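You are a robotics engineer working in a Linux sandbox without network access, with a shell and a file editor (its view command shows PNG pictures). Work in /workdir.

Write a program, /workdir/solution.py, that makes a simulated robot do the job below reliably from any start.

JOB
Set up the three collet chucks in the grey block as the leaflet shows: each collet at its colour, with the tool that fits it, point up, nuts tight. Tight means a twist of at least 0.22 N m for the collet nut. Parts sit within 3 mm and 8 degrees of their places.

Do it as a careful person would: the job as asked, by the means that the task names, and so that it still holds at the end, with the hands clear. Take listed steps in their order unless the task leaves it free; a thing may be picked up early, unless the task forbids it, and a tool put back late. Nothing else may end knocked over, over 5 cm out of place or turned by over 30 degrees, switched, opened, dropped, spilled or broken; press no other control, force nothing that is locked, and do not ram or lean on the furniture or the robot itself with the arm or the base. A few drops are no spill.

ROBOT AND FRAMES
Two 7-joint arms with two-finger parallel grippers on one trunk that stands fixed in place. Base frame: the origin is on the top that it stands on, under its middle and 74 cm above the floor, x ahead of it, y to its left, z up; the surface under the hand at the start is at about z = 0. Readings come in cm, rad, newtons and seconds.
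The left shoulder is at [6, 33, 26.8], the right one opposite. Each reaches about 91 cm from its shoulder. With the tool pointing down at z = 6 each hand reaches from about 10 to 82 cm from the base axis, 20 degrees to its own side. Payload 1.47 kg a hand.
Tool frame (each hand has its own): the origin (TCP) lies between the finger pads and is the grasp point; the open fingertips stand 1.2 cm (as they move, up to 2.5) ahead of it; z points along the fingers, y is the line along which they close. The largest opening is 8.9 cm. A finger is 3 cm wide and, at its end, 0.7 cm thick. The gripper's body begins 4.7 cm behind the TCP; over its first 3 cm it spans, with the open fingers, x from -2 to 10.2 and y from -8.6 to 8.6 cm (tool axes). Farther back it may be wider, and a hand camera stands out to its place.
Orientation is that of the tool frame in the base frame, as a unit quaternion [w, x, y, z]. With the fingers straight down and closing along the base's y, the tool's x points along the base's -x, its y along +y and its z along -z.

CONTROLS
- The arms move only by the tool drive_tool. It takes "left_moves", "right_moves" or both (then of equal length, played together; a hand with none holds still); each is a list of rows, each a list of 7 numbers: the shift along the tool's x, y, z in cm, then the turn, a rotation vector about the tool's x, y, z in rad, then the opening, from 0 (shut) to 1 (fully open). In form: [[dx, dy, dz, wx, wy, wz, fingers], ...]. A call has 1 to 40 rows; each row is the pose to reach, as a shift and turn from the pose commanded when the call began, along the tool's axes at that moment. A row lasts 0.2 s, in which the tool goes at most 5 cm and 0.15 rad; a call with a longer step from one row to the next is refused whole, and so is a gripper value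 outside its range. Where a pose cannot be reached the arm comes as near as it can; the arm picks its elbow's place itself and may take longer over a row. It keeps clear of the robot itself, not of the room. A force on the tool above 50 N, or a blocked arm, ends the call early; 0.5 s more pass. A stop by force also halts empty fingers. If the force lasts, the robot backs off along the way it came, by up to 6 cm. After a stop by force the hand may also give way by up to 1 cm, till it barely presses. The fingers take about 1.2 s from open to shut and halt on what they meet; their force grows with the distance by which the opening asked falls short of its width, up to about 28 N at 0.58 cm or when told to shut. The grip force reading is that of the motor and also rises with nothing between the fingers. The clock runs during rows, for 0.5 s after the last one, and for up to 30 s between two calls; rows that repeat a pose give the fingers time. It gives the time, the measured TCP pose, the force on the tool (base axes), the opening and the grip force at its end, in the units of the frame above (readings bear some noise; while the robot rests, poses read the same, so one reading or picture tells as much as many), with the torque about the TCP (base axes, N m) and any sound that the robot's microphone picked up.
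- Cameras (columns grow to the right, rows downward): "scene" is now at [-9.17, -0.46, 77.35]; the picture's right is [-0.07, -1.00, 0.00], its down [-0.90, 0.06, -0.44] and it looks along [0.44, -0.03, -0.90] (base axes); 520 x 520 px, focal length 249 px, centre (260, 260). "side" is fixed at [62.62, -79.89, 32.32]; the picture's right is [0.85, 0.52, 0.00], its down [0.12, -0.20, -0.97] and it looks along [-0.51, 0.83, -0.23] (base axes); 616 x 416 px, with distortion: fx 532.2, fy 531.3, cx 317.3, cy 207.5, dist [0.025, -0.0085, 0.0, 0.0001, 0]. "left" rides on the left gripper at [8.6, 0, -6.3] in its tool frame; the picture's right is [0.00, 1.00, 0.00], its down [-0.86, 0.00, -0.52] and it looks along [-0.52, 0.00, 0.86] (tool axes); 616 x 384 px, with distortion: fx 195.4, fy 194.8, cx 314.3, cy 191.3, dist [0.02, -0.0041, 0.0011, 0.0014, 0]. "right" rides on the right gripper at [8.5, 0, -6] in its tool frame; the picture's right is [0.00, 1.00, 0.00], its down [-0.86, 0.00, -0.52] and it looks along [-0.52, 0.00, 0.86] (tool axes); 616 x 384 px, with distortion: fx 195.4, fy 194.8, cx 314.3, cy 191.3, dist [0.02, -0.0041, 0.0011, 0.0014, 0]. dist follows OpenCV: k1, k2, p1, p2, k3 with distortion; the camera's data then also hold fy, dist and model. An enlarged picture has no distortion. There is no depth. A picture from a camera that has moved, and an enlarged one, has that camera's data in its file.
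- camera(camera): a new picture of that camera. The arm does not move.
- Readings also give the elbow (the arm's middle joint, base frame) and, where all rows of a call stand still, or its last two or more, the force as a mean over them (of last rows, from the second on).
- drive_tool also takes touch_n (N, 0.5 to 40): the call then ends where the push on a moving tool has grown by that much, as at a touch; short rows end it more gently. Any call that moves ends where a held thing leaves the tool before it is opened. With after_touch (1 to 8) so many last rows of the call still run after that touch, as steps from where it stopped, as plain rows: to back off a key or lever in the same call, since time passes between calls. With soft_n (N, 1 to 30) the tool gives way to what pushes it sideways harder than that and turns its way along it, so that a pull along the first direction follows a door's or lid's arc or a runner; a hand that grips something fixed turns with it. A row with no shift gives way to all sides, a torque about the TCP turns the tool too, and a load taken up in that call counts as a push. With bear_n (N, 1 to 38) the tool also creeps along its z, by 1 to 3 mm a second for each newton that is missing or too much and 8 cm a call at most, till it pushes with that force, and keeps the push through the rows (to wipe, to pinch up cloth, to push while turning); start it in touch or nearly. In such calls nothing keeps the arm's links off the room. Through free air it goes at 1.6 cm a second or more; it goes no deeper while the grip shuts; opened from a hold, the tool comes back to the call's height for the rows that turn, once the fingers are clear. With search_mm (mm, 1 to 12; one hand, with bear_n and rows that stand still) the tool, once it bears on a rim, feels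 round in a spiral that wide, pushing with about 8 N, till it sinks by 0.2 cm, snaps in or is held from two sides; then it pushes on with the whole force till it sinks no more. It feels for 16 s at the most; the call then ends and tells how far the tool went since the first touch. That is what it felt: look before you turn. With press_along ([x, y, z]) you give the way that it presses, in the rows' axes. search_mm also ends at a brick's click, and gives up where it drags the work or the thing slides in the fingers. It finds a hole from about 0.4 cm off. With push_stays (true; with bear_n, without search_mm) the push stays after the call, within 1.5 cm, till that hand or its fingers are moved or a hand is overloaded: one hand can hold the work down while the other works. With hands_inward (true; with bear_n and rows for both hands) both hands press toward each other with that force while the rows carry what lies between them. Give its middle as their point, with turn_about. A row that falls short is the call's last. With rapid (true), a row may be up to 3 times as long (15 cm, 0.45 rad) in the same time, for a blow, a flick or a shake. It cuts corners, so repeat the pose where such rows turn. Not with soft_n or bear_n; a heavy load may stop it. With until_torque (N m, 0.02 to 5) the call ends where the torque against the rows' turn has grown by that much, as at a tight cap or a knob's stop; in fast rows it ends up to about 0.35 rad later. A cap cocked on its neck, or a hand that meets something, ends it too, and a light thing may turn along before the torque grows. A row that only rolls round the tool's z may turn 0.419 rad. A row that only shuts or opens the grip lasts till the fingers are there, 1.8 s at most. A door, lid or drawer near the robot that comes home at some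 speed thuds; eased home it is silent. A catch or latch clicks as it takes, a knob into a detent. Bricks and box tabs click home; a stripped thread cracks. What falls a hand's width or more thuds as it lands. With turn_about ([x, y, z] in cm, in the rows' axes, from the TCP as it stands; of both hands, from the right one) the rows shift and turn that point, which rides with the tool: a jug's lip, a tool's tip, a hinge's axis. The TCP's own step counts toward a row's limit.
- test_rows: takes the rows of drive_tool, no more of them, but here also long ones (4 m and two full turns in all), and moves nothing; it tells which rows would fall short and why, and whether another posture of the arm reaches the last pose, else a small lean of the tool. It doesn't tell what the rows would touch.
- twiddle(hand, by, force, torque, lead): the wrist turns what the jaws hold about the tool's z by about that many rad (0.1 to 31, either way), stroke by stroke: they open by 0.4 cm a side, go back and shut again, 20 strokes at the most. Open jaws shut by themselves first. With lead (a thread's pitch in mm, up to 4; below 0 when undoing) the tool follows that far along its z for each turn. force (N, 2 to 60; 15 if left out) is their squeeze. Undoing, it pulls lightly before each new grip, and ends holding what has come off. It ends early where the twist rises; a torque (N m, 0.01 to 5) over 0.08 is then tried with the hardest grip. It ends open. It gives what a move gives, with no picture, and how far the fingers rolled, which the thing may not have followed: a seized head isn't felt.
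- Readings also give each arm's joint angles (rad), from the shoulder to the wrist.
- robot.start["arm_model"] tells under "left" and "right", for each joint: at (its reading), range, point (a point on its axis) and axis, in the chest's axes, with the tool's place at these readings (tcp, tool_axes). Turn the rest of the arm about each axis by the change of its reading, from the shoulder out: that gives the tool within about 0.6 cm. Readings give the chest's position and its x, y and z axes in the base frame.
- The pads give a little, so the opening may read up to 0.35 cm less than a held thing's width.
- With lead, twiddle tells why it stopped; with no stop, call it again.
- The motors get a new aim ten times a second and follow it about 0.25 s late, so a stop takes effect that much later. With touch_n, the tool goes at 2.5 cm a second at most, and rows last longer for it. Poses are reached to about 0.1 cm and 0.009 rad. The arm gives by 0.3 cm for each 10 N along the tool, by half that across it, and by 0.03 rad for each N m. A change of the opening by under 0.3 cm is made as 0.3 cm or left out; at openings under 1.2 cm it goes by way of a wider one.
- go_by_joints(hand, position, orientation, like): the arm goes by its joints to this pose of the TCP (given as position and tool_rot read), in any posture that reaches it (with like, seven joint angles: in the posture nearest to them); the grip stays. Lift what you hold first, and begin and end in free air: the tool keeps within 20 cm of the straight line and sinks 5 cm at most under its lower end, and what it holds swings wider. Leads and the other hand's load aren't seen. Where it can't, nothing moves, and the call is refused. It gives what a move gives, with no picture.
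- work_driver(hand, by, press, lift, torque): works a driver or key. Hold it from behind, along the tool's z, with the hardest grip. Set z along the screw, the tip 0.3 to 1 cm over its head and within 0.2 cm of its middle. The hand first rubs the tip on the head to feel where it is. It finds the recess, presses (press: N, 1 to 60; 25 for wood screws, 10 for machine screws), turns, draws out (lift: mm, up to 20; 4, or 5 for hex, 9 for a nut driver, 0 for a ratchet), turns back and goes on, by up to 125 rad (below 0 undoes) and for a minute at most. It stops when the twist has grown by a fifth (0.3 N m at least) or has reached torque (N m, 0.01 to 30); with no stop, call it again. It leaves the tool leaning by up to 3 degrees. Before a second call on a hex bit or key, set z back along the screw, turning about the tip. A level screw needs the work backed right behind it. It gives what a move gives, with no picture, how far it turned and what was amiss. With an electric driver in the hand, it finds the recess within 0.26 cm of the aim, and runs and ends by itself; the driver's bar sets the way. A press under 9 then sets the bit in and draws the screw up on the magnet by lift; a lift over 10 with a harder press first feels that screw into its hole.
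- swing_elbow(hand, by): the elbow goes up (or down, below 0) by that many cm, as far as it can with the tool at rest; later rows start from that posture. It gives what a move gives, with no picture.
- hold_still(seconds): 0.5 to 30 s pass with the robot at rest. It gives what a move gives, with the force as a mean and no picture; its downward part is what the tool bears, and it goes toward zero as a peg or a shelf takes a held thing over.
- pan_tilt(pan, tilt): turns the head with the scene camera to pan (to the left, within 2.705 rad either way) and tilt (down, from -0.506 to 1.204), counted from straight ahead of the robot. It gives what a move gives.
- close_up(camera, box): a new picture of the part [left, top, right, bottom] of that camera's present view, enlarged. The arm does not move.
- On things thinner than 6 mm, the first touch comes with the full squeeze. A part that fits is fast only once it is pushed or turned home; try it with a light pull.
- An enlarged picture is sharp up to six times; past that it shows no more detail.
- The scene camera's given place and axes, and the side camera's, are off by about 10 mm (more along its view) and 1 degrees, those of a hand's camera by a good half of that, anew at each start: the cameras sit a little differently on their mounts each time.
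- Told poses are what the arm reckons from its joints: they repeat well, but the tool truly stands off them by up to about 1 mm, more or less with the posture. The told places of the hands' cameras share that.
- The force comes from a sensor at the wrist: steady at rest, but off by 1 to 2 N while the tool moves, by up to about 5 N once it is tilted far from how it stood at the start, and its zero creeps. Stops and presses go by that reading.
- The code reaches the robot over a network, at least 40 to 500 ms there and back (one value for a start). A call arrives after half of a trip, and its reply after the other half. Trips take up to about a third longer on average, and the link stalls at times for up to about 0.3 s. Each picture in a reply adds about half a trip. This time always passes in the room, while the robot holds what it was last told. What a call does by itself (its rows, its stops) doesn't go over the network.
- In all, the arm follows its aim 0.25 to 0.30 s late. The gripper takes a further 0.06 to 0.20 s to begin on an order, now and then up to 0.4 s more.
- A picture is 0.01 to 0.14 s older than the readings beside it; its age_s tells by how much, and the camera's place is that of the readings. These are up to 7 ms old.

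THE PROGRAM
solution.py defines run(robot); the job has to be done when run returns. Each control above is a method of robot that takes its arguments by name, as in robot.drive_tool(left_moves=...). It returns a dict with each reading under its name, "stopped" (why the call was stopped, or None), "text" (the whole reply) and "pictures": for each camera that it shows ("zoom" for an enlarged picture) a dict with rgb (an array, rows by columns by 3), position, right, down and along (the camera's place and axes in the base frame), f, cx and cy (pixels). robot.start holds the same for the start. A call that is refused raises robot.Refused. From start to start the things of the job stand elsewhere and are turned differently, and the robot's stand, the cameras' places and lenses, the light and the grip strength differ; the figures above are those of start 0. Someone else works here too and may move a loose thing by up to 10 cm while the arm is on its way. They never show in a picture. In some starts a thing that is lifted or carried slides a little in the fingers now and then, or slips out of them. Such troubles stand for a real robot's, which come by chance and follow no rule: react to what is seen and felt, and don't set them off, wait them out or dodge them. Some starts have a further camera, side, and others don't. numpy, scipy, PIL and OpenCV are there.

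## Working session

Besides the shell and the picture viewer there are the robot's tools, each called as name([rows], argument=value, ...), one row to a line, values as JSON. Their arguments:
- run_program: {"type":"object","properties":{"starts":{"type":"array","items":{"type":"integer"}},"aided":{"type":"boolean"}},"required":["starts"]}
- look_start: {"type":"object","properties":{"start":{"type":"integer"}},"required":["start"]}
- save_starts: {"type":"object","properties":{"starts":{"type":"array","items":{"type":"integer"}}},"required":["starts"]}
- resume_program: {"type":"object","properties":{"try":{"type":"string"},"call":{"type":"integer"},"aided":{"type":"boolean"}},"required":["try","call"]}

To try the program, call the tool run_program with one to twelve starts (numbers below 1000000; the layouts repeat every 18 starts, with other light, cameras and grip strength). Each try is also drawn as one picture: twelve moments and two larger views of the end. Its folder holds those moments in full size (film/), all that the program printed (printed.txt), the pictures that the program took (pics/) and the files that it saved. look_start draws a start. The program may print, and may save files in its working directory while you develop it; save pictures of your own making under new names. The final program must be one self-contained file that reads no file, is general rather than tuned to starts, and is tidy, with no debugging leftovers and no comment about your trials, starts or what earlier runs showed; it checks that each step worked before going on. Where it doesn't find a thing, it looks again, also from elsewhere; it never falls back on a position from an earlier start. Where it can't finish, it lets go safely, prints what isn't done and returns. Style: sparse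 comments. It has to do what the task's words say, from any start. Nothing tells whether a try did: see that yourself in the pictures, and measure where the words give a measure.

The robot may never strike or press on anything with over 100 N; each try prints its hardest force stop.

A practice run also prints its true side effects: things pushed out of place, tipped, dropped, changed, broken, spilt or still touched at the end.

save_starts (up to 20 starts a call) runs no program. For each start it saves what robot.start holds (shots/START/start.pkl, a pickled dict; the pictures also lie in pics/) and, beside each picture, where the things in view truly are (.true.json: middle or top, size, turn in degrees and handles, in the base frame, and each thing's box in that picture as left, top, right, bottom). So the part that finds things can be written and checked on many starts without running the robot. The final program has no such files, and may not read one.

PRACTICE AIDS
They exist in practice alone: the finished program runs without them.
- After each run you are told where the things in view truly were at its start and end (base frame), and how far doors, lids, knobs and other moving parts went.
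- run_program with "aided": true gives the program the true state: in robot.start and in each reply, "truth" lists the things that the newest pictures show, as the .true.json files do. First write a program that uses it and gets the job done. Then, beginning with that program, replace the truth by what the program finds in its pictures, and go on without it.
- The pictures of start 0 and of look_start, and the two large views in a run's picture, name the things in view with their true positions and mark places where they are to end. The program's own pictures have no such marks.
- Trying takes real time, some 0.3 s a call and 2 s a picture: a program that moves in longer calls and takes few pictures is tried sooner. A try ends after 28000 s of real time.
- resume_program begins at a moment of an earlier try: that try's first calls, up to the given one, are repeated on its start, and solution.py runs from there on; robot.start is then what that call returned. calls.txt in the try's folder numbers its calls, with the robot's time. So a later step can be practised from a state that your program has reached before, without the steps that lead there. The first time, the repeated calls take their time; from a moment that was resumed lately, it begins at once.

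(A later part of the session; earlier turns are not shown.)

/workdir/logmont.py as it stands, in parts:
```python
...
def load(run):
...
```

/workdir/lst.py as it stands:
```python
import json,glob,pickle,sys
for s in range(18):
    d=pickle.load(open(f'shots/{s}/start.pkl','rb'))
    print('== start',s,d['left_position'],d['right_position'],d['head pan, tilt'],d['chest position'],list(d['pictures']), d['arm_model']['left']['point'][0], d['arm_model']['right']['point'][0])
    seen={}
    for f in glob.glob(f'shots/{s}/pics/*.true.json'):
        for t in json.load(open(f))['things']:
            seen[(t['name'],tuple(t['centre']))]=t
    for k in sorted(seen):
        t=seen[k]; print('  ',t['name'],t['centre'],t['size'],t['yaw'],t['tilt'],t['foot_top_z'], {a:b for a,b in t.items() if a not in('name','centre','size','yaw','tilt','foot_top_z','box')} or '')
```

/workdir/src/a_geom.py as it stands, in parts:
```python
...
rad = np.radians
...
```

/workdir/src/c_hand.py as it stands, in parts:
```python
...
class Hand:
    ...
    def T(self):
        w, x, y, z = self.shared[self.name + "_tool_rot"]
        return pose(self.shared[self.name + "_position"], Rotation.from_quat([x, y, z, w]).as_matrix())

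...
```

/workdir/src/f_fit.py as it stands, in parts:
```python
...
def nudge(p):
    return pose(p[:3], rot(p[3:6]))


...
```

```bash
cd /workdir; python3 lst.py; cat t2.py; grep -n "def look_routes" -A22 runs/009_start19/solution.py; cat ed.py build.sh logmont.py
```

```text
== start 0 [35.87, 29.3, 33.03] [39.04, -3.3, 33.79] [-0.066, 1.117] [-0.02, -0.0, 26.8] ['scene', 'right', 'left', 'side'] [6.0, 33.0, 0.0] [6.0, -33.0, 0.0]
   black tap [46.2, -28.4, 4.9] [1.2, 1.2, 8.8] -95.0 0 [0.5, 9.3] 
   blue collet [19.3, -36.3, 1.7] [2.0, 2.0, 3.4] 56.0 0 [0.0, 3.4] 
   chuck carrier block [30.5, 24.0, 2.7] [20.0, 5.8, 5.4] -90.0 0 [0.0, 5.4] 
   collet chuck [14.3, 20.5, 4.8] [4.3, 4.6, 9.6] -136.0 0 [0.0, 9.6] 
   collet chuck [20.7, 10.9, 2.2] [4.3, 4.6, 9.6] 33.0 79 [-1.7, 6.1] 
   collet chuck [22.0, 19.7, 4.8] [4.3, 4.6, 9.6] 158.0 0 [0.0, 9.6] 
   collet chuck leaflet [53.6, 1.2, 13.3] [42.0, 19.3, 26.5] -106.0 0 [0.0, 26.5] 
   collet nut [17.9, -19.4, 1.0] [3.8, 3.8, 2.0] 176.0 0 [0.0, 2.1] 
   collet nut [28.3, -34.3, 1.0] [3.8, 3.8, 2.0] -47.0 0 [0.0, 2.1] 
   collet nut [37.6, -26.4, 1.0] [3.8, 3.8, 2.0] 49.0 0 [0.0, 2.1] 
   drill block [45.8, -33.1, 1.5] [14.0, 4.0, 3.0] -95.0 0 [0.0, 3.0] 
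   gold drill [45.8, -33.1, 4.9] [0.8, 0.8, 8.8] -95.0 0 [0.5, 9.3] 
   red collet [25.8, -27.0, 1.7] [2.0, 2.0, 3.4] 135.0 0 [0.0, 3.4] 
   silver reamer [45.4, -37.9, 4.9] [1.0, 1.0, 8.8] -95.0 0 [0.5, 9.3] 
   yellow collet [7.5, -14.3, 1.7] [2.0, 2.0, 3.4] 96.0 0 [0.0, 3.4] 
== start 1 [38.97, 41.45, 34.91] [46.19, 1.89, 35.14] [0.201, 1.141] [-0.0, -0.0, 26.81] ['scene', 'right', 'left', 'side'] [6.0, 33.0, 0.0] [6.0, -33.0, 0.0]
   black tap [49.1, -14.1, 4.9] [1.2, 1.2, 8.8] -107.0 0 [0.5, 9.3] 
   blue collet [6.9, -22.0, 1.7] [2.0, 2.0, 3.4] -61.0 0 [0.0, 3.4] 
   chuck carrier block [30.5, 34.0, 2.7] [20.0, 5.8, 5.4] -90.0 0 [0.0, 5.4] 
   collet chuck [19.3, 34.7, 4.8] [4.3, 4.6, 9.6] -175.0 0 [0.0, 9.6] 
   collet chuck [36.9, 25.8, 4.8] [4.3, 4.6, 9.6] 82.0 0 [0.0, 9.6] 
   collet chuck [43.6, 24.6, 4.8] [4.3, 4.6, 9.6] 170.0 0 [0.0, 9.6] 
   collet chuck leaflet [61.0, 17.9, 13.3] [42.0, 19.3, 26.5] -96.0 0 [0.0, 26.5] 
   collet nut [26.7, -21.3, 1.0] [3.8, 3.8, 2.0] -102.0 0 [0.0, 2.1] 
   collet nut [38.9, -19.3, 1.0] [3.8, 3.8, 2.0] 171.0 0 [0.0, 2.1] 
   collet nut [40.9, -5.6, 1.0] [3.8, 3.8, 2.0] 135.0 0 [0.0, 2.1] 
   drill block [47.7, -18.7, 1.5] [14.0, 4.0, 3.0] -107.0 0 [0.0, 3.0] 
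   gold drill [47.7, -18.7, 4.9] [0.8, 0.8, 8.8] -107.0 0 [0.5, 9.3] 
   red collet [6.0, -10.2, 1.7] [2.0, 2.0, 3.4] 57.0 0 [0.0, 3.4] 
   silver reamer [46.3, -23.3, 4.9] [1.0, 1.0, 8.8] -107.0 0 [0.5, 9.3] 
   yellow collet [14.8, -7.9, 1.7] [2.0, 2.0, 3.4] 5.0 0 [0.0, 3.4] 
== start 2 [37.5, 11.17, 34.27] [34.78, -18.02, 33.89] [-0.319, 1.051] [0.01, -0.01, 26.8] ['scene', 'right', 'left', 'side'] [6.0, 33.0, 0.0] [6.0, -33.0, 0.0]
   black tap [40.4, -33.1, 4.9] [1.2, 1.2, 8.8] -92.0 0 [0.5, 9.3] 
   blue collet [15.9, -46.7, 1.7] [2.0, 2.0, 3.4] 11.0 0 [0.0, 3.4] 
   chuck carrier block [18.9, 9.2, 2.7] [20.0, 5.8, 5.4] -72.0 0 [0.0, 5.4] 
   collet chuck [18.9, 9.2, 5.4] [4.3, 4.6, 9.6] -72.0 0 [0.6, 10.2] 
   collet chuck [39.8, 11.4, 4.8] [4.3, 4.6, 9.6] 152.0 0 [0.0, 9.6] 
   collet chuck [40.4, 0.4, 4.8] [4.3, 4.6, 9.6] -152.0 0 [0.0, 9.6] 
   collet chuck leaflet [64.8, -21.8, 13.3] [42.0, 19.3, 26.5] -91.0 0 [0.0, 26.5] 
   collet nut [23.0, -40.0, 1.0] [3.8, 3.8, 2.0] -89.0 0 [0.0, 2.1] 
   collet nut [46.9, -32.0, 1.0] [3.8, 3.8, 2.0] 82.0 0 [0.0, 2.1] 
   collet nut [47.9, -58.5, 1.0] [3.8, 3.8, 2.0] 149.0 0 [0.0, 2.1] 
   drill block [40.3, -37.9, 1.5] [14.0, 4.0, 3.0] -92.0 0 [0.0, 3.0] 
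   gold drill [40.3, -37.9, 4.9] [0.8, 0.8, 8.8] -92.0 0 [0.5, 9.3] 
   red collet [16.6, -33.8, 1.7] [2.0, 2.0, 3.4] -151.0 0 [0.0, 3.4] 
   silver reamer [40.1, -42.7, 4.9] [1.0, 1.0, 8.8] -92.0 0 [0.5, 9.3] 
   yellow collet [17.8, -25.7, 1.7] [2.0, 2.0, 3.4] -82.0 0 [0.0, 3.4] 
== start 3 [38.81, -5.54, 33.51] [6.86, -73.01, 27.98] [-0.646, 1.068] [-0.0, 0.0, 26.8] ['scene', 'right', 'left', 'side'] [6.0, 33.0, 0.0] [6.0, -33.0, 0.0]
   black tap [40.6, -48.7, 4.9] [1.2, 1.2, 8.8] -84.0 0 [0.5, 9.3] 
   blue collet [2.4, -60.3, 1.7] [2.0, 2.0, 3.4] 170.0 0 [0.0, 3.4] 
   chuck carrier block [25.5, -1.0, 2.7] [20.0, 5.8, 5.4] -90.0 0 [0.0, 5.4] 
   collet chuck [13.0, -1.0, 4.8] [4.3, 4.6, 9.6] -78.0 0 [0.0, 9.6] 
   collet chuck [39.1, -22.6, 4.8] [4.3, 4.6, 9.6] 92.0 0 [0.0, 9.6] 
   collet chuck [43.3, -5.3, 4.8] [4.3, 4.6, 9.6] 174.0 0 [0.0, 9.6] 
   collet chuck leaflet [57.4, -37.8, 13.3] [42.0, 19.3, 26.5] -86.0 0 [0.0, 26.5] 
   collet nut [29.7, -37.3, 1.0] [3.8, 3.8, 2.0] -92.0 0 [0.0, 2.1] 
   collet nut [33.3, -57.9, 1.0] [3.8, 3.8, 2.0] 2.0 0 [0.0, 2.1] 
   collet nut [38.7, -66.2, 1.0] [3.8, 3.8, 2.0] -124.0 0 [0.0, 2.1] 
   gold drill [41.1, -53.5, 4.9] [0.8, 0.8, 8.8] -84.0 0 [0.5, 9.3] 
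   red collet [10.4, -43.0, 1.7] [2.0, 2.0, 3.4] -157.0 0 [0.0, 3.4] 
   silver reamer [41.6, -58.3, 4.9] [1.0, 1.0, 8.8] -84.0 0 [0.5, 9.3] 
   yellow collet [17.1, -41.1, 1.7] [2.0, 2.0, 3.4] -111.0 0 [0.0, 3.4] 
== start 4 [39.08, 2.92, 33.13] [11.96, -72.56, 35.67] [-0.419, 1.007] [0.0, -0.01, 26.79] ['scene', 'right', 'left', 'side'] [6.0, 33.0, 0.0] [6.0, -33.0, 0.0]
   black tap [45.3, -49.5, 4.9] [1.2, 1.2, 8.8] -103.0 0 [0.5, 9.3] 
   blue collet [35.0, -56.5, 1.7] [2.0, 2.0, 3.4] 89.0 0 [0.0, 3.4] 
   chuck carrier block [17.9, 7.5, 2.7] [20.0, 5.8, 5.4] -68.0 0 [0.0, 5.4] 
   collet chuck [26.4, -4.9, 2.2] [4.3, 4.6, 9.6] 56.0 74 [-2.2, 6.5] 
   collet chuck [28.6, 5.1, 2.2] [4.3, 4.6, 9.6] -72.0 74 [-2.2, 6.5] 
   collet chuck [47.1, 5.4, 4.8] [4.3, 4.6, 9.6] 158.0 0 [0.0, 9.6] 
   collet chuck leaflet [57.6, -23.9, 13.3] [42.0, 19.3, 26.5] -92.0 0 [0.0, 26.5] 
   collet nut [17.5, -39.9, 1.0] [3.8, 3.8, 2.0] -19.0 0 [0.0, 2.1] 
   collet nut [31.9, -50.6, 1.0] [3.8, 3.8, 2.0] -83.0 0 [0.0, 2.1] 
   collet nut [40.4, -66.3, 1.0] [3.8, 3.8, 2.0] -118.0 0 [0.0, 2.1] 
   gold drill [44.3, -54.2, 4.9] [0.8, 0.8, 8.8] -103.0 0 [0.5, 9.3] 
   red collet [13.0, -49.7, 1.7] [2.0, 2.0, 3.4] -122.0 0 [0.0, 3.4] 
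   silver reamer [43.2, -58.9, 4.9] [1.0, 1.0, 8.8] -103.0 0 [0.5, 9.3] 
   yellow collet [34.8, -41.6, 1.7] [2.0, 2.0, 3.4] 64.0 0 [0.0, 3.4] 
== start 5 [39.52, 42.19, 35.76] [39.11, 2.53, 35.78] [-0.005, 1.129] [0.01, 0.0, 26.8] ['scene', 'right', 'left', 'side'] [6.0, 33.0, 0.0] [6.0, -33.0, 0.0]
   black tap [41.6, -3.8, 4.9] [1.2, 1.2, 8.8] -67.0 0 [0.5, 9.3] 
   blue collet [5.3, -15.5, 1.7] [2.0, 2.0, 3.4] -155.0 0 [0.0, 3.4] 
   chuck carrier block [22.5, 28.6, 2.7] [20.0, 5.8, 5.4] -119.0 0 [0.0, 5.4] 
   collet chuck [22.5, 28.6, 5.4] [4.3, 4.6, 9.6] -119.0 0 [0.6, 10.2] 
   collet chuck [45.6, 17.8, 4.8] [4.3, 4.6, 9.6] -77.0 0 [0.0, 9.6] 
   collet chuck [45.9, 39.1, 4.8] [4.3, 4.6, 9.6] 90.0 0 [0.0, 9.6] 
   collet chuck leaflet [59.7, 9.9, 13.3] [42.0, 19.3, 26.5] -90.0 0 [0.0, 26.5] 
   collet nut [19.2, -30.1, 1.0] [3.8, 3.8, 2.0] -32.0 0 [0.0, 2.1] 
   collet nut [33.1, -11.7, 1.0] [3.8, 3.8, 2.0] -6.0 0 [0.0, 2.1] 
   collet nut [33.7, -23.4, 1.0] [3.8, 3.8, 2.0] -108.0 0 [0.0, 2.1] 
   drill block [43.5, -8.2, 1.5] [14.0, 4.0, 3.0] -67.0 0 [0.0, 3.0] 
   gold drill [43.5, -8.2, 4.9] [0.8, 0.8, 8.8] -67.0 0 [0.5, 9.3] 
   red collet [12.5, -11.8, 1.7] [2.0, 2.0, 3.4] 147.0 0 [0.0, 3.4] 
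   silver reamer [45.4, -12.6, 4.9] [1.0, 1.0, 8.8] -67.0 0 [0.5, 9.3] 
   yellow collet [27.9, -18.2, 1.7] [2.0, 2.0, 3.4] 37.0 0 [0.0, 3.4] 
== start 6 [38.32, 8.03, 36.4] [36.59, -28.35, 30.74] [-0.204, 1.143] [0.01, 0.02, 26.79] ['scene', 'right', 'left', 'side'] [6.0, 33.0, 0.0] [6.0, -33.0, 0.0]
   black tap [35.2, -28.5, 4.9] [1.2, 1.2, 8.8] -72.0 0 [0.5, 9.3] 
   blue collet [17.5, -50.2, 1.7] [2.0, 2.0, 3.4] -7.0 0 [0.0, 3.4] 
   chuck carrier block [15.4, 7.4, 2.7] [20.0, 5.8, 5.4] -81.0 0 [0.0, 5.4] 
   collet chuck [14.9, 21.7, 2.1] [4.3, 4.6, 9.6] -119.0 75 [-1.2, 5.4] 
   collet chuck [28.4, 6.3, 4.8] [4.3, 4.6, 9.6] 23.0 0 [0.0, 9.6] 
   collet chuck [32.0, -7.5, 4.8] [4.3, 4.6, 9.6] -98.0 0 [0.0, 9.6] 
   collet chuck leaflet [55.5, -12.3, 13.3] [42.0, 19.3, 26.5] -97.0 0 [0.0, 26.5] 
   collet nut [22.9, -40.7, 1.0] [3.8, 3.8, 2.0] -6.0 0 [0.0, 2.1] 
   collet nut [26.7, -52.7, 1.0] [3.8, 3.8, 2.0] 160.0 0 [0.0, 2.1] 
   collet nut [28.0, -32.7, 1.0] [3.8, 3.8, 2.0] 98.0 0 [0.0, 2.1] 
   drill block [36.7, -33.1, 1.5] [14.0, 4.0, 3.0] -72.0 0 [0.0, 3.0] 
   gold drill [36.7, -33.1, 4.9] [0.8, 0.8, 8.8] -72.0 0 [0.5, 9.3] 
   red collet [17.6, -40.6, 1.7] [2.0, 2.0, 3.4] 27.0 0 [0.0, 3.4] 
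   silver reamer [38.2, -37.7, 4.9] [1.0, 1.0, 8.8] -72.0 0 [0.5, 9.3] 
   yellow collet [4.2, -19.7, 1.7] [2.0, 2.0, 3.4] 110.0 0 [0.0, 3.4] 
== start 7 [35.07, 17.41, 36.52] [44.47, -12.92, 27.83] [-0.182, 1.105] [0.0, -0.0, 26.79] ['scene', 'right', 'left', 'side'] [6.0, 33.0, 0.0] [6.0, -33.0, 0.0]
   black tap [40.4, -34.5, 4.9] [1.2, 1.2, 8.8] -101.0 0 [0.5, 9.3] 
   blue collet [18.5, -41.9, 1.7] [2.0, 2.0, 3.4] 134.0 0 [0.0, 3.4] 
   chuck carrier block [25.5, 19.0, 2.7] [20.0, 5.8, 5.4] -90.0 0 [0.0, 5.4] 
   collet chuck [18.7, 8.4, 2.2] [4.3, 4.6, 9.6] -98.0 74 [-2.0, 6.4] 
   collet chuck [32.1, 6.2, 4.8] [4.3, 4.6, 9.6] -87.0 0 [0.0, 9.6] 
   collet chuck [37.6, 27.7, 4.8] [4.3, 4.6, 9.6] 177.0 0 [0.0, 9.6] 
   collet chuck leaflet [58.0, -7.7, 13.3] [42.0, 19.3, 26.5] -92.0 0 [0.0, 26.5] 
   collet nut [26.4, -31.7, 1.0] [3.8, 3.8, 2.0] 99.0 0 [0.0, 2.1] 
   collet nut [33.0, -54.7, 1.0] [3.8, 3.8, 2.0] 42.0 0 [0.0, 2.1] 
   collet nut [33.0, -24.3, 1.0] [3.8, 3.8, 2.0] 175.0 0 [0.0, 2.1] 
   drill block [39.4, -39.2, 1.5] [14.0, 4.0, 3.0] -101.0 0 [0.0, 3.0] 
   gold drill [39.4, -39.2, 4.9] [0.8, 0.8, 8.8] -101.0 0 [0.5, 9.3] 
   red collet [7.1, -24.9, 1.7] [2.0, 2.0, 3.4] -93.0 0 [0.0, 3.4] 
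   silver reamer [38.5, -43.9, 4.9] [1.0, 1.0, 8.8] -101.0 0 [0.5, 9.3] 
   yellow collet [18.2, -33.4, 1.7] [2.0, 2.0, 3.4] -15.0 0 [0.0, 3.4] 
== start 8 [45.73, 20.47, 29.49] [42.94, -17.26, 27.67] [-0.223, 0.956] [-0.02, 0.01, 26.81] ['scene', 'right', 'left', 'side'] [6.0, 33.0, 0.0] [6.0, -33.0, 0.0]
   black tap [45.5, -23.4, 4.9] [1.2, 1.2, 8.8] -102.0 0 [0.5, 9.3] 
   blue collet [18.1, -45.6, 1.7] [2.0, 2.0, 3.4] -76.0 0 [0.0, 3.4] 
   chuck carrier block [25.5, 11.9, 2.7] [20.0, 5.8, 5.4] -95.0 0 [0.0, 5.4] 
   collet chuck [24.9, 5.1, 5.4] [4.3, 4.6, 9.6] -95.0 0 [0.6, 10.2] 
   collet chuck [35.4, 17.1, 4.8] [4.3, 4.6, 9.6] -130.0 0 [0.0, 9.6] 
   collet chuck [37.3, 25.8, 4.8] [4.3, 4.6, 9.6] 168.0 0 [0.0, 9.6] 
   collet chuck leaflet [60.2, -19.0, 13.3] [42.0, 19.3, 26.5] -91.0 0 [0.0, 26.5] 
   collet nut [28.5, -39.0, 1.0] [3.8, 3.8, 2.0] 122.0 0 [0.0, 2.1] 
   collet nut [34.5, -21.3, 1.0] [3.8, 3.8, 2.0] 95.0 0 [0.0, 2.1] 
   collet nut [37.5, -53.5, 1.0] [3.8, 3.8, 2.0] -64.0 0 [0.0, 2.1] 
   drill block [44.5, -28.1, 1.5] [14.0, 4.0, 3.0] -102.0 0 [0.0, 3.0] 
   gold drill [44.5, -28.1, 4.9] [0.8, 0.8, 8.8] -102.0 0 [0.5, 9.3] 
   red collet [35.2, -32.2, 1.7] [2.0, 2.0, 3.4] -137.0 0 [0.0, 3.4] 
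   silver reamer [43.5, -32.8, 4.9] [1.0, 1.0, 8.8] -102.0 0 [0.5, 9.3] 
   yellow collet [17.4, -28.6, 1.7] [2.0, 2.0, 3.4] 61.0 0 [0.0, 3.4] 
== start 9 [42.52, 18.2, 31.17] [39.91, -23.35, 33.14] [-0.281, 1.063] [0.0, -0.0, 26.79] ['scene', 'right', 'left', 'side'] [6.0, 33.0, 0.0] [6.0, -33.0, 0.0]
   black tap [48.9, -26.7, 4.9] [1.2, 1.2, 8.8] -95.0 0 [0.5, 9.3] 
   blue collet [27.7, -43.0, 1.7] [2.0, 2.0, 3.4] -162.0 0 [0.0, 3.4] 
   chuck carrier block [30.5, 14.0, 2.7] [20.0, 5.8, 5.4] -90.0 0 [0.0, 5.4] 
   collet chuck [13.2, 24.1, 4.8] [4.3, 4.6, 9.6] 143.0 0 [0.0, 9.6] 
   collet chuck [38.5, 2.5, 4.8] [4.3, 4.6, 9.6] 135.0 0 [0.0, 9.6] 
   collet chuck [47.1, 5.6, 4.8] [4.3, 4.6, 9.6] 12.0 0 [0.0, 9.6] 
   collet chuck leaflet [64.6, -10.1, 13.3] [42.0, 19.3, 26.5] -91.0 0 [0.0, 26.5] 
   collet nut [23.0, -52.6, 1.0] [3.8, 3.8, 2.0] -126.0 0 [0.0, 2.1] 
   collet nut [36.4, -27.0, 1.0] [3.8, 3.8, 2.0] 30.0 0 [0.0, 2.1] 
   collet nut [41.6, -39.1, 1.0] [3.8, 3.8, 2.0] -99.0 0 [0.0, 2.1] 
   drill block [48.5, -31.4, 1.5] [14.0, 4.0, 3.0] -95.0 0 [0.0, 3.0] 
   gold drill [48.5, -31.4, 4.9] [0.8, 0.8, 8.8] -95.0 0 [0.5, 9.3] 
   red collet [16.9, -23.1, 1.7] [2.0, 2.0, 3.4] -3.0 0 [0.0, 3.4] 
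   silver reamer [48.1, -36.2, 4.9] [1.0, 1.0, 8.8] -95.0 0 [0.5, 9.3] 
   yellow collet [19.8, -29.1, 1.7] [2.0, 2.0, 3.4] 45.0 0 [0.0, 3.4] 
== start 10 [37.42, 52.03, 30.83] [38.89, 4.93, 34.06] [0.049, 1.154] [-0.01, 0.0, 26.79] ['scene', 'right', 'left', 'side'] [6.0, 33.0, 0.0] [6.0, -33.0, 0.0]
   black tap [42.9, -16.7, 4.9] [1.2, 1.2, 8.8] -74.0 0 [0.5, 9.3] 
   blue collet [7.8, -20.1, 1.7] [2.0, 2.0, 3.4] -74.0 0 [0.0, 3.4] 
   chuck carrier block [24.4, 33.9, 2.7] [20.0, 5.8, 5.4] -82.0 0 [0.0, 5.4] 
   collet chuck [22.7, 18.6, 2.3] [4.3, 4.6, 9.6] 93.0 90 [-0.7, 5.3] 
   collet chuck [23.5, 40.6, 5.4] [4.3, 4.6, 9.6] -82.0 0 [0.6, 10.2] 
   collet chuck [39.7, 25.1, 4.8] [4.3, 4.6, 9.6] -105.0 0 [0.0, 9.6] 
   collet chuck leaflet [55.7, 12.9, 13.3] [42.0, 19.3, 26.5] -93.0 0 [0.0, 26.5] 
   collet nut [27.9, -23.3, 1.0] [3.8, 3.8, 2.0] -139.0 0 [0.0, 2.1] 
   collet nut [35.6, -37.1, 1.0] [3.8, 3.8, 2.0] -161.0 0 [0.0, 2.1] 
   collet nut [40.3, -6.7, 1.0] [3.8, 3.8, 2.0] 97.0 0 [0.0, 2.1] 
   drill block [44.2, -21.3, 1.5] [14.0, 4.0, 3.0] -74.0 0 [0.0, 3.0] 
   gold drill [44.2, -21.3, 4.9] [0.8, 0.8, 8.8] -74.0 0 [0.5, 9.3] 
   red collet [4.9, -12.2, 1.7] [2.0, 2.0, 3.4] -134.0 0 [0.0, 3.4] 
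   silver reamer [45.6, -25.9, 4.9] [1.0, 1.0, 8.8] -74.0 0 [0.5, 9.3] 
   yellow collet [14.3, -5.6, 1.7] [2.0, 2.0, 3.4] -118.0 0 [0.0, 3.4] 
== start 11 [43.88, 14.71, 29.66] [35.73, -16.08, 31.64] [-0.26, 1.087] [-0.01, -0.01, 26.81] ['scene', 'right', 'left', 'side'] [6.0, 33.0, 0.0] [6.0, -33.0, 0.0]
   black tap [38.9, -25.0, 4.9] [1.2, 1.2, 8.8] -97.0 0 [0.5, 9.3] 
   blue collet [26.7, -47.4, 1.7] [2.0, 2.0, 3.4] 83.0 0 [0.0, 3.4] 
   chuck carrier block [27.9, 15.4, 2.7] [20.0, 5.8, 5.4] -85.0 0 [0.0, 5.4] 
   collet chuck [18.0, 24.3, 2.2] [4.3, 4.6, 9.6] -102.0 74 [-2.2, 6.5] 
   collet chuck [36.0, 14.2, 4.8] [4.3, 4.6, 9.6] 6.0 0 [0.0, 9.6] 
   collet chuck [37.4, 0.7, 2.2] [4.3, 4.6, 9.6] -46.0 74 [-2.0, 6.4] 
   collet chuck leaflet [56.0, -21.3, 13.3] [42.0, 19.3, 26.5] -83.0 0 [0.0, 26.5] 
   collet nut [19.4, -29.0, 1.0] [3.8, 3.8, 2.0] -63.0 0 [0.0, 2.1] 
   collet nut [31.4, -46.1, 1.0] [3.8, 3.8, 2.0] -177.0 0 [0.0, 2.1] 
   collet nut [32.6, -52.6, 1.0] [3.8, 3.8, 2.0] -142.0 0 [0.0, 2.1] 
   drill block [38.4, -29.8, 1.5] [14.0, 4.0, 3.0] -97.0 0 [0.0, 3.0] 
   gold drill [38.4, -29.8, 4.9] [0.8, 0.8, 8.8] -97.0 0 [0.5, 9.3] 
   red collet [21.4, -41.3, 1.7] [2.0, 2.0, 3.4] -81.0 0 [0.0, 3.4] 
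   silver reamer [37.8, -34.5, 4.9] [1.0, 1.0, 8.8] -97.0 0 [0.5, 9.3] 
   yellow collet [15.3, -22.8, 1.7] [2.0, 2.0, 3.4] 50.0 0 [0.0, 3.4] 
== start 12 [36.33, 14.51, 36.39] [37.25, -12.03, 35.3] [-0.157, 1.044] [0.01, 0.01, 26.82] ['scene', 'right', 'left', 'side'] [6.0, 33.0, 0.0] [6.0, -33.0, 0.0]
   black tap [46.2, -25.8, 4.9] [1.2, 1.2, 8.8] -79.0 0 [0.5, 9.3] 
   blue collet [15.4, -40.7, 1.7] [2.0, 2.0, 3.4] 96.0 0 [0.0, 3.4] 
   chuck carrier block [22.9, 9.1, 2.7] [20.0, 5.8, 5.4] -113.0 0 [0.0, 5.4] 
   collet chuck [20.2, 2.9, 5.4] [4.3, 4.6, 9.6] -113.0 0 [0.6, 10.2] 
   collet chuck [39.6, 14.6, 4.8] [4.3, 4.6, 9.6] 26.0 0 [0.0, 9.6] 
   collet chuck [41.9, 26.2, 4.8] [4.3, 4.6, 9.6] 27.0 0 [0.0, 9.6] 
   collet chuck leaflet [63.8, -17.8, 13.3] [42.0, 19.3, 26.5] -93.0 0 [0.0, 26.5] 
   collet nut [38.3, -33.8, 1.0] [3.8, 3.8, 2.0] -164.0 0 [0.0, 2.1] 
   collet nut [38.6, -18.1, 1.0] [3.8, 3.8, 2.0] 132.0 0 [0.0, 2.1] 
   collet nut [43.4, -48.5, 1.0] [3.8, 3.8, 2.0] -2.0 0 [0.0, 2.1] 
   drill block [47.1, -30.6, 1.5] [14.0, 4.0, 3.0] -79.0 0 [0.0, 3.0] 
   gold drill [47.1, -30.6, 4.9] [0.8, 0.8, 8.8] -79.0 0 [0.5, 9.3] 
   red collet [26.8, -34.5, 1.7] [2.0, 2.0, 3.4] -102.0 0 [0.0, 3.4] 
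   silver reamer [48.0, -35.3, 4.9] [1.0, 1.0, 8.8] -79.0 0 [0.5, 9.3] 
   yellow collet [13.5, -24.5, 1.7] [2.0, 2.0, 3.4] -63.0 0 [0.0, 3.4] 
== start 13 [37.58, 26.92, 36.25] [48.19, -9.01, 28.23] [-0.192, 1.073] [0.01, 0.0, 26.8] ['scene', 'right', 'left', 'side'] [6.0, 33.0, 0.0] [6.0, -33.0, 0.0]
   black tap [42.9, -23.4, 4.9] [1.2, 1.2, 8.8] -100.0 0 [0.5, 9.3] 
   blue collet [31.9, -26.1, 1.7] [2.0, 2.0, 3.4] -31.0 0 [0.0, 3.4] 
   chuck carrier block [30.5, 24.0, 2.7] [20.0, 5.8, 5.4] -90.0 0 [0.0, 5.4] 
   collet chuck [35.8, 22.7, 4.8] [4.3, 4.6, 9.6] 84.0 0 [0.0, 9.6] 
   collet chuck [41.0, 4.5, 4.8] [4.3, 4.6, 9.6] -133.0 0 [0.0, 9.6] 
   collet chuck [43.1, 21.8, 4.8] [4.3, 4.6, 9.6] -163.0 0 [0.0, 9.6] 
   collet chuck leaflet [62.9, -15.2, 13.3] [42.0, 19.3, 26.5] -93.0 0 [0.0, 26.5] 
   collet nut [19.5, -46.6, 1.0] [3.8, 3.8, 2.0] -19.0 0 [0.0, 2.1] 
   collet nut [26.2, -30.3, 1.0] [3.8, 3.8, 2.0] -60.0 0 [0.0, 2.1] 
   collet nut [37.3, -15.4, 1.0] [3.8, 3.8, 2.0] 122.0 0 [0.0, 2.1] 
   drill block [42.1, -28.1, 1.5] [14.0, 4.0, 3.0] -100.0 0 [0.0, 3.0] 
   gold drill [42.1, -28.1, 4.9] [0.8, 0.8, 8.8] -100.0 0 [0.5, 9.3] 
   red collet [16.6, -25.7, 1.7] [2.0, 2.0, 3.4] -105.0 0 [0.0, 3.4] 
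   silver reamer [41.3, -32.8, 4.9] [1.0, 1.0, 8.8] -100.0 0 [0.5, 9.3] 
   yellow collet [16.8, -12.7, 1.7] [2.0, 2.0, 3.4] 119.0 0 [0.0, 3.4] 
== start 14 [43.09, 24.46, 30.44] [37.11, -12.52, 35.91] [-0.154, 1.019] [0.02, 0.0, 26.8] ['scene', 'right', 'left', 'side'] [6.0, 33.0, 0.0] [6.0, -33.0, 0.0]
   black tap [37.7, -25.1, 4.9] [1.2, 1.2, 8.8] -74.0 0 [0.5, 9.3] 
   blue collet [21.7, -36.0, 1.7] [2.0, 2.0, 3.4] 90.0 0 [0.0, 3.4] 
   chuck carrier block [42.0, 8.1, 2.7] [20.0, 5.8, 5.4] -88.0 0 [0.0, 5.4] 
   collet chuck [25.2, 23.4, 4.8] [4.3, 4.6, 9.6] 27.0 0 [0.0, 9.6] 
   collet chuck [29.6, 32.9, 4.8] [4.3, 4.6, 9.6] -85.0 0 [0.0, 9.6] 
   collet chuck [49.7, 5.5, 2.3] [4.3, 4.6, 9.6] -59.0 90 [-0.5, 5.1] 
   collet chuck leaflet [65.6, -12.7, 13.3] [42.0, 19.3, 26.5] -90.0 0 [0.0, 26.5] 
   collet nut [19.9, -45.2, 1.0] [3.8, 3.8, 2.0] 112.0 0 [0.0, 2.1] 
   collet nut [28.5, -41.3, 1.0] [3.8, 3.8, 2.0] 25.0 0 [0.0, 2.1] 
   collet nut [29.0, -29.0, 1.0] [3.8, 3.8, 2.0] -134.0 0 [0.0, 2.1] 
   drill block [39.1, -29.7, 1.5] [14.0, 4.0, 3.0] -74.0 0 [0.0, 3.0] 
   gold drill [39.1, -29.7, 4.9] [0.8, 0.8, 8.8] -74.0 0 [0.5, 9.3] 
   red collet [8.2, -18.8, 1.7] [2.0, 2.0, 3.4] -177.0 0 [0.0, 3.4] 
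   silver reamer [40.4, -34.4, 4.9] [1.0, 1.0, 8.8] -74.0 0 [0.5, 9.3] 
   yellow collet [18.9, -23.1, 1.7] [2.0, 2.0, 3.4] -117.0 0 [0.0, 3.4] 
== start 15 [35.8, 15.87, 32.12] [36.83, -13.3, 33.87] [-0.126, 1.045] [-0.01, 0.0, 26.8] ['scene', 'right', 'left', 'side'] [6.0, 33.0, 0.0] [6.0, -33.0, 0.0]
   black tap [44.2, -22.8, 4.9] [1.2, 1.2, 8.8] -76.0 0 [0.5, 9.3] 
   blue collet [32.6, -40.3, 1.7] [2.0, 2.0, 3.4] -168.0 0 [0.0, 3.4] 
   chuck carrier block [30.5, 24.0, 2.7] [20.0, 5.8, 5.4] -90.0 0 [0.0, 5.4] 
   collet chuck [33.2, 6.0, 4.8] [4.3, 4.6, 9.6] -135.0 0 [0.0, 9.6] 
   collet chuck [40.9, 8.0, 4.8] [4.3, 4.6, 9.6] -153.0 0 [0.0, 9.6] 
   collet chuck [51.3, 21.5, 4.8] [4.3, 4.6, 9.6] 57.0 0 [0.0, 9.6] 
   collet chuck leaflet [62.6, -13.9, 13.3] [42.0, 19.3, 26.5] -85.0 0 [0.0, 26.5] 
   collet nut [18.0, -35.2, 1.0] [3.8, 3.8, 2.0] 30.0 0 [0.0, 2.1] 
   collet nut [34.3, -29.0, 1.0] [3.8, 3.8, 2.0] -70.0 0 [0.0, 2.1] 
   collet nut [39.1, -12.9, 1.0] [3.8, 3.8, 2.0] -103.0 0 [0.0, 2.1] 
   drill block [45.4, -27.4, 1.5] [14.0, 4.0, 3.0] -76.0 0 [0.0, 3.0] 
   gold drill [45.4, -27.4, 4.9] [0.8, 0.8, 8.8] -76.0 0 [0.5, 9.3] 
   red collet [17.3, -16.3, 1.7] [2.0, 2.0, 3.4] -145.0 0 [0.0, 3.4] 
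   silver reamer [46.5, -32.1, 4.9] [1.0, 1.0, 8.8] -76.0 0 [0.5, 9.3] 
   yellow collet [16.1, -23.6, 1.7] [2.0, 2.0, 3.4] 78.0 0 [0.0, 3.4] 
== start 16 [40.22, 22.83, 31.51] [45.01, -10.7, 28.2] [-0.148, 1.037] [0.02, -0.01, 26.8] ['scene', 'right', 'left', 'side'] [6.0, 33.0, 0.0] [6.0, -33.0, 0.0]
   black tap [45.8, -23.6, 4.9] [1.2, 1.2, 8.8] -69.0 0 [0.5, 9.3] 
   blue collet [15.1, -39.0, 1.7] [2.0, 2.0, 3.4] 124.0 0 [0.0, 3.4] 
   chuck carrier block [30.5, 19.3, 2.7] [20.0, 5.8, 5.4] -90.0 0 [0.0, 5.4] 
   collet chuck [26.2, 6.9, 2.3] [4.3, 4.6, 9.6] -158.0 90 [0.0, 4.6] 
   collet chuck [43.6, 29.4, 4.8] [4.3, 4.6, 9.6] 59.0 0 [0.0, 9.6] 
   collet chuck [48.3, 10.3, 4.8] [4.3, 4.6, 9.6] -148.0 0 [0.0, 9.6] 
   collet chuck leaflet [64.0, -13.5, 13.3] [42.0, 19.3, 26.5] -90.0 0 [0.0, 26.5] 
   collet nut [17.4, -17.5, 1.0] [3.8, 3.8, 2.0] -142.0 0 [0.0, 2.1] 
   collet nut [30.8, -28.2, 1.0] [3.8, 3.8, 2.0] -73.0 0 [0.0, 2.1] 
   collet nut [35.6, -47.3, 1.0] [3.8, 3.8, 2.0] -2.0 0 [0.0, 2.1] 
   drill block [47.5, -28.1, 1.5] [14.0, 4.0, 3.0] -69.0 0 [0.0, 3.0] 
   gold drill [47.5, -28.1, 4.9] [0.8, 0.8, 8.8] -69.0 0 [0.5, 9.3] 
   red collet [30.3, -33.5, 1.7] [2.0, 2.0, 3.4] 109.0 0 [0.0, 3.4] 
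   silver reamer [49.2, -32.6, 4.9] [1.0, 1.0, 8.8] -69.0 0 [0.5, 9.3] 
   yellow collet [15.5, -25.9, 1.7] [2.0, 2.0, 3.4] 138.0 0 [0.0, 3.4] 
== start 17 [42.25, 18.86, 27.94] [36.06, -15.32, 33.25] [-0.257, 1.065] [0.0, 0.01, 26.82] ['scene', 'right', 'left', 'side'] [6.0, 33.0, 0.0] [6.0, -33.0, 0.0]
   black tap [44.4, -32.7, 4.9] [1.2, 1.2, 8.8] -94.0 0 [0.5, 9.3] 
   blue collet [26.7, -49.0, 1.7] [2.0, 2.0, 3.4] -92.0 0 [0.0, 3.4] 
   chuck carrier block [30.5, 14.0, 2.7] [20.0, 5.8, 5.4] -90.0 0 [0.0, 5.4] 
   collet chuck [22.4, 23.9, 4.8] [4.3, 4.6, 9.6] -51.0 0 [0.0, 9.6] 
   collet chuck [43.8, 20.3, 4.8] [4.3, 4.6, 9.6] 2.0 0 [0.0, 9.6] 
   collet chuck [45.0, 6.7, 4.8] [4.3, 4.6, 9.6] -51.0 0 [0.0, 9.6] 
   collet chuck leaflet [64.6, -11.1, 13.3] [42.0, 19.3, 26.5] -88.0 0 [0.0, 26.5] 
   collet nut [24.5, -56.0, 1.0] [3.8, 3.8, 2.0] -79.0 0 [0.0, 2.1] 
   collet nut [35.8, -34.9, 1.0] [3.8, 3.8, 2.0] 30.0 0 [0.0, 2.1] 
   collet nut [38.7, -26.3, 1.0] [3.8, 3.8, 2.0] -12.0 0 [0.0, 2.1] 
   drill block [44.0, -37.5, 1.5] [14.0, 4.0, 3.0] -94.0 0 [0.0, 3.0] 
   gold drill [44.0, -37.5, 4.9] [0.8, 0.8, 8.8] -94.0 0 [0.5, 9.3] 
   red collet [29.6, -41.2, 1.7] [2.0, 2.0, 3.4] -3.0 0 [0.0, 3.4] 
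   silver reamer [43.7, -42.3, 4.9] [1.0, 1.0, 8.8] -94.0 0 [0.5, 9.3] 
   yellow collet [34.6, -18.9, 1.7] [2.0, 2.0, 3.4] -37.0 0 [0.0, 3.4] 
def run(robot):
    L,R=make_hands(robot)
    R.mount=R.told_mount@nudge(np.array([-0.001,-0.323,-1.628,*rad([0.052,-0.001,0.57])]))
    L.mount=L.told_mount@nudge(np.array([0.208,0.221,0.652,*rad([-0.28,0.438,0.463])]))
    S=[Solid(pose((27,-5,3.1)),(3.9,13.5,3.1)),Solid(pose((53.6,1.2,13.3),rot(Z*rad(-106)))@pose((0,1,-1),rot(X*rad(54))),(21,16.5,1.5)),Solid(pose((30.5,24,2.7)),(2.9,10,2.7)),
       Solid(pose((45.8,-33.1,4.7),rot(Z*rad(-5))),(2,7,4.7))]+[Solid(pose((x,y,4.8)),(2.3,4.8)) for x,y in((14.3,20.5),(22,19.7))]+[Solid(pose((20.7,10.9,2.2)),(5,2.4))]
    S+=[Solid(pose((x,y,1.7)),(1.9,1.7)) for x,y in((19.3,-36.3),(17.9,-19.4),(28.3,-34.3),(37.6,-26.4),(25.8,-27),(7.5,-14.3))]
    def side(h,P,yaws,r,dist=24,slant=70,tag=''):
        P=np.array(P,float); routes=[]
        for k,yaw in enumerate(yaws):
          for pitch,off in((-slant+30,30),(-slant+45,45),(slant+10,10),(slant,0),(slant-15,-15)):
            for sgn in (1,):
                Rm=facing(rad(yaw+(0 if pitch<0 else 180)),rad(pitch)); d=Rm@(-np.sin(rad(off)),0,np.cos(rad(off))); eye=P-dist*d
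                routes.append(Route(k*.3,pose(eye-Rm@h.mount[:3,3],Rm)))
        r_=h.go(routes,S); print(tag,r_ is not None)
        if r_: keep(tag,hand_view(h,P,r))
    R.go([Route(0,pose((8,-68,32),facing(rad(-90+a)))) for a in(-90,90)],S)
    side(L,(14.3,20.5,4.8),(180,150,210,120,240,0,30,330),5.5,slant=55,tag='chuck')
    side(L,(14.3,20.5,4.8),(90,60,120,270,300,240),5.5,slant=65,tag='chuck')
    side(L,(27,-5,4),(0,180,30,330),9,slant=55,tag='block')
    L.go([Route(0,pose((8,68,32),facing(rad(90+a)))) for a in(-90,90)],S)
    side(R,(25.8,-27,1.7),(90,270,60,240,120,300),2.5,slant=60,tag='collet')
    side(R,(28.3,-34.3,1),(90,270,60,240,120,300),2.5,slant=60,tag='nut')
    side(R,(45.8,-33.1,4.7),(0,180,20,200,340,160),6,slant=65,tag='tools')
    for P in((45.8,-33.1,9),(45.4,-37.9,9),(46.2,-28.4,9)): keep('tip',hand_view(R,np.array(P),1))
    side(R,(45.8,-33.1,4.7),(0,180,20,200,340,160),6,slant=5,tag='tools')
    R.move(shifted(R.aim,Z*6))
    for w in(8.88,3.8,2.0,0.8):
        R.set_gap(w); R.rest(); print(R.width); keep('fingers',hand_view(R,apply(R.T,(0,0,0)),6))
608:def look_routes(hand, point, distance, solids, slant=0, yaws=range(0, 360, 30)):
609-    """Poses from which the hand's camera sees the point, best at that slant (degrees) from the vertical."""
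610-    routes = []
611-    for yaw, (pitch, off), stretch in itertools.product(
612-            yaws, ((15, 15), (30, 30), (0, 12), (0, 30), (30, 12), (45, 25), (45, 10), (-15, 30)), (1, 1.35, 1.8)):
613-        R = facing(rad(yaw), rad(pitch))
614-        eye = point - stretch * distance * R @ (-np.sin(rad(off)), 0, np.cos(rad(off)))
615-        cost = abs(abs(off - pitch) - slant) / 15 + abs(pitch) / 90 + 2.5 * (stretch - 1)
616-        routes.append(Route(cost, pose(eye - R @ hand.mount[:3, 3], R), tag=eye))
617-    sights = np.array([np.linspace(route.tag, point, 12)[:-2] for route in routes])
618-    open_sight = clearance(sights, 0.8, solids + hand.chain.column + hand.other.body() + hand.pole) > 0
619-    roomy = hand.hand_gap(np.array([route.poses[0] for route in routes]), solids, hand.width) > 2
620-    return [route for route, ok in zip(routes, open_sight & roomy) if ok]
621-
622-
623-import pickle, time
624-np.set_printoptions(precision=3,suppress=True,linewidth=170)
625-LOG=[]
626-def keep(tag,view,**k):
627-    import io
628-    ok,buf=cv2.imencode('.png',view.rgb.astype('u1'))
629-    with open('log.pkl','ab') as f: pickle.dump(dict(tag=tag,png=buf,f=view.f,centre=view.centre,T=view.T,tool=view.tool,width=view.width,**k),f)
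630-    return view
def sub(f,a,b,n=1):
    f=f if '/' in f or f.endswith('.py') else [x for x in __import__('glob').glob('/workdir/src/*.py') if x.split('/')[-1].startswith(f)][0]
    s=open(f).read(); assert s.count(a)>=1,(f,a); assert n==0 or s.count(a)==n,(f,a,s.count(a)); open(f,'w').write(s.replace(a,b))
def cut(f,a,b,new):
    f=f if '/' in f or f.endswith('.py') else [x for x in __import__('glob').glob('/workdir/src/*.py') if x.split('/')[-1].startswith(f)][0]
    s=open(f).read(); i=s.index(a); j=s.index(b,i+1) if b else len(s); open(f,'w').write(s[:i]+new+s[j:])
#!/bin/bash
# build.sh [extra files...] -> solution.py
cd /workdir; cat src/*.py "$@" > solution.py; python3 -m py_compile solution.py && wc -l solution.py
import sys,pickle,glob,cv2,numpy as np
from PIL import Image, ImageDraw
def load(run):
    f=sorted(glob.glob(f'runs/{run}*/log.pkl'))[0] if not str(run).endswith('.pkl') else run
    out=[]
    with open(f,'rb') as h:
        while True:
            try: e=pickle.load(h)
            except EOFError: break
            if isinstance(e,list): return e
            if 'png' in e: e['rgb']=cv2.imdecode(e['png'],1)
            out.append(e)
    return out
def sheet(ims,out,cols=3,scale=1.0,tags=None):
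    ims=[Image.fromarray(np.clip(i,0,255).astype('u1')) if not isinstance(i,Image.Image) else i for i in ims]
    ims=[im.resize((int(im.width*scale),int(im.height*scale)),Image.LANCZOS) for im in ims]
    w=max(i.width for i in ims);h=max(i.height for i in ims)
    rows=(len(ims)+cols-1)//cols
    W=Image.new('RGB',(w*min(cols,len(ims)),h*rows)); d=ImageDraw.Draw(W)
    for k,im in enumerate(ims):
        W.paste(im,((k%cols)*w,(k//cols)*h)); d.text(((k%cols)*w+3,(k//cols)*h+3),str(tags[k] if tags else k),fill=(255,255,0))
    W.save(out)
if __name__=='__main__':
    L=[e for e in load(sys.argv[1]) if 'rgb' in e]; idx=eval(sys.argv[2]) if len(sys.argv)>2 else range(len(L))
    idx=[i for i in idx if i<len(L)]
    sheet([L[i]['rgb'] for i in idx],'v/a.png',int(sys.argv[3]) if len(sys.argv)>3 else 3,float(sys.argv[4]) if len(sys.argv)>4 else 1,[f"{i} {L[i]['tag']}" for i in idx])
    print(len(L),[L[i]['tag'] for i in idx])
```

View /workdir/start0/pics/000_scene.png

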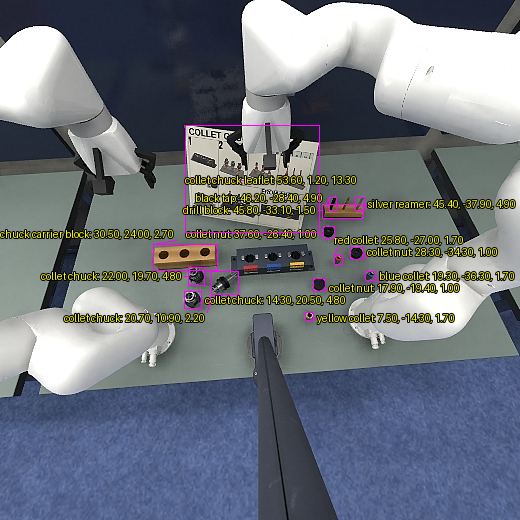

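```bash
cd /workdir; cat > dev.py <<'EOF'


import pickle, time
np.set_printoptions(precision=3,suppress=True,linewidth=170)
def keep(tag,view,**k):
    ok,buf=cv2.imencode('.png',view.rgb.astype('u1'))
    with open('log.pkl','ab') as f: pickle.dump(dict(tag=tag,png=buf,f=view.f,centre=view.centre,T=view.T,tool=view.tool,width=view.width,**k),f)
    return view
def make_hands(robot):
    shared=dict(robot.start); L,R=Hand(robot,'left',shared),Hand(robot,'right',shared); L.other,R.other=R,L
    return L,R
BY={'collet chuck':CHUCK,'collet nut':NUT,'chuck carrier block':CARRIER,'drill block':RACK,'collet chuck leaflet':LEAFLET,**{s.name:s for s in COLLETS+TOOLS}}
def start0(robot):
    L,R=make_hands(robot)
    R.camera.mount=R.camera.mount@nudge(np.array([-0.001,-0.323,-1.628,*rad([0.052,-0.001,0.57])]))
    L.camera.mount=L.camera.mount@nudge(np.array([0.208,0.221,0.652,*rad([-0.28,0.438,0.463])]))
    L.camera.calibrated=R.camera.calibrated=True
    return L,R
def tell(h,tag,r=None):
    print(tag,h.T[:3,3],'F',h.force,'Tq',h.torque,'w',h.width,'g',h.shared[h.name+'_grip_force'],r and r['stopped'])
def truth_of(r,name):
    return [(t['centre'],t['yaw'],t['tilt']) for t in r.get('truth',[]) if t['name']==name]
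EOF
python3 - <<'EOF'
import pickle
d=pickle.load(open('/workdir/shots/0/start.pkl','rb'))
import json
for t in json.load(open('/workdir/shots/0/pics/000_scene.true.json'))[:20] if isinstance(json.load(open('/workdir/shots/0/pics/000_scene.true.json')),list) else [json.load(open('/workdir/shots/0/pics/000_scene.true.json'))]: print(t)
EOF
```

```text
{'time_s': 0.0, 'things': [{'name': 'collet chuck', 'centre': [14.3, 20.5, 4.8], 'size': [4.3, 4.6, 9.6], 'yaw': -136.0, 'tilt': 0, 'foot_top_z': [0.0, 9.6], 'box': [184, 291, 201, 308]}, {'name': 'red collet', 'centre': [25.8, -27.0, 1.7], 'size': [2.0, 2.0, 3.4], 'yaw': 135.0, 'tilt': 0, 'foot_top_z': [0.0, 3.4], 'box': [334, 255, 342, 264]}, {'name': 'gold drill', 'centre': [45.8, -33.1, 4.9], 'size': [0.8, 0.8, 8.8], 'yaw': -95.0, 'tilt': 0, 'foot_top_z': [0.5, 9.3]}, {'name': 'collet chuck', 'centre': [22.0, 19.7, 4.8], 'size': [4.3, 4.6, 9.6], 'yaw': 158.0, 'tilt': 0, 'foot_top_z': [0.0, 9.6], 'box': [188, 267, 204, 285]}, {'name': 'blue collet', 'centre': [19.3, -36.3, 1.7], 'size': [2.0, 2.0, 3.4], 'yaw': 56.0, 'tilt': 0, 'foot_top_z': [0.0, 3.4], 'box': [365, 271, 375, 280]}, {'name': 'silver reamer', 'centre': [45.4, -37.9, 4.9], 'size': [1.0, 1.0, 8.8], 'yaw': -95.0, 'tilt': 0, 'foot_top_z': [0.5, 9.3], 'box': [355, 197, 364, 210]}, {'name': 'collet chuck', 'centre': [20.7, 10.9, 2.2], 'size': [4.3, 4.6, 9.6], 'yaw': 33.0, 'tilt': 79, 'foot_top_z': [-1.7, 6.1], 'box': [211, 271, 238, 294]}, {'name': 'yellow collet', 'centre': [7.5, -14.3, 1.7], 'size': [2.0, 2.0, 3.4], 'yaw': 96.0, 'tilt': 0, 'foot_top_z': [0.0, 3.4], 'box': [305, 312, 313, 320]}, {'name': 'black tap', 'centre': [46.2, -28.4, 4.9], 'size': [1.2, 1.2, 8.8], 'yaw': -95.0, 'tilt': 0, 'foot_top_z': [0.5, 9.3], 'box': [329, 197, 336, 210]}, {'name': 'collet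 nut', 'centre': [17.9, -19.4, 1.0], 'size': [3.8, 3.8, 2.0], 'yaw': 176.0, 'tilt': 0, 'foot_top_z': [0.0, 2.1], 'box': [313, 278, 325, 291]}, {'name': 'collet nut', 'centre': [37.6, -26.4, 1.0], 'size': [3.8, 3.8, 2.0], 'yaw': 49.0, 'tilt': 0, 'foot_top_z': [0.0, 2.1], 'box': [323, 226, 334, 238]}, {'name': 'collet nut', 'centre': [28.3, -34.3, 1.0], 'size': [3.8, 3.8, 2.0], 'yaw': -47.0, 'tilt': 0, 'foot_top_z': [0.0, 2.1], 'box': [350, 247, 363, 259]}, {'name': 'collet chuck leaflet', 'centre': [53.6, 1.2, 13.3], 'size': [42.0, 19.3, 26.5], 'yaw': -106.0, 'tilt': 0, 'foot_top_z': [0.0, 26.5], 'box': [185, 125, 319, 232]}, {'name': 'chuck carrier block', 'centre': [30.5, 24.0, 2.7], 'size': [20.0, 5.8, 5.4], 'yaw': -90.0, 'tilt': 0, 'foot_top_z': [0.0, 5.4], 'box': [153, 244, 217, 270]}, {'name': 'drill block', 'centre': [45.8, -33.1, 1.5], 'size': [14.0, 4.0, 3.0], 'yaw': -95.0, 'tilt': 0, 'foot_top_z': [0.0, 3.0], 'box': [322, 204, 363, 218]}]}
```

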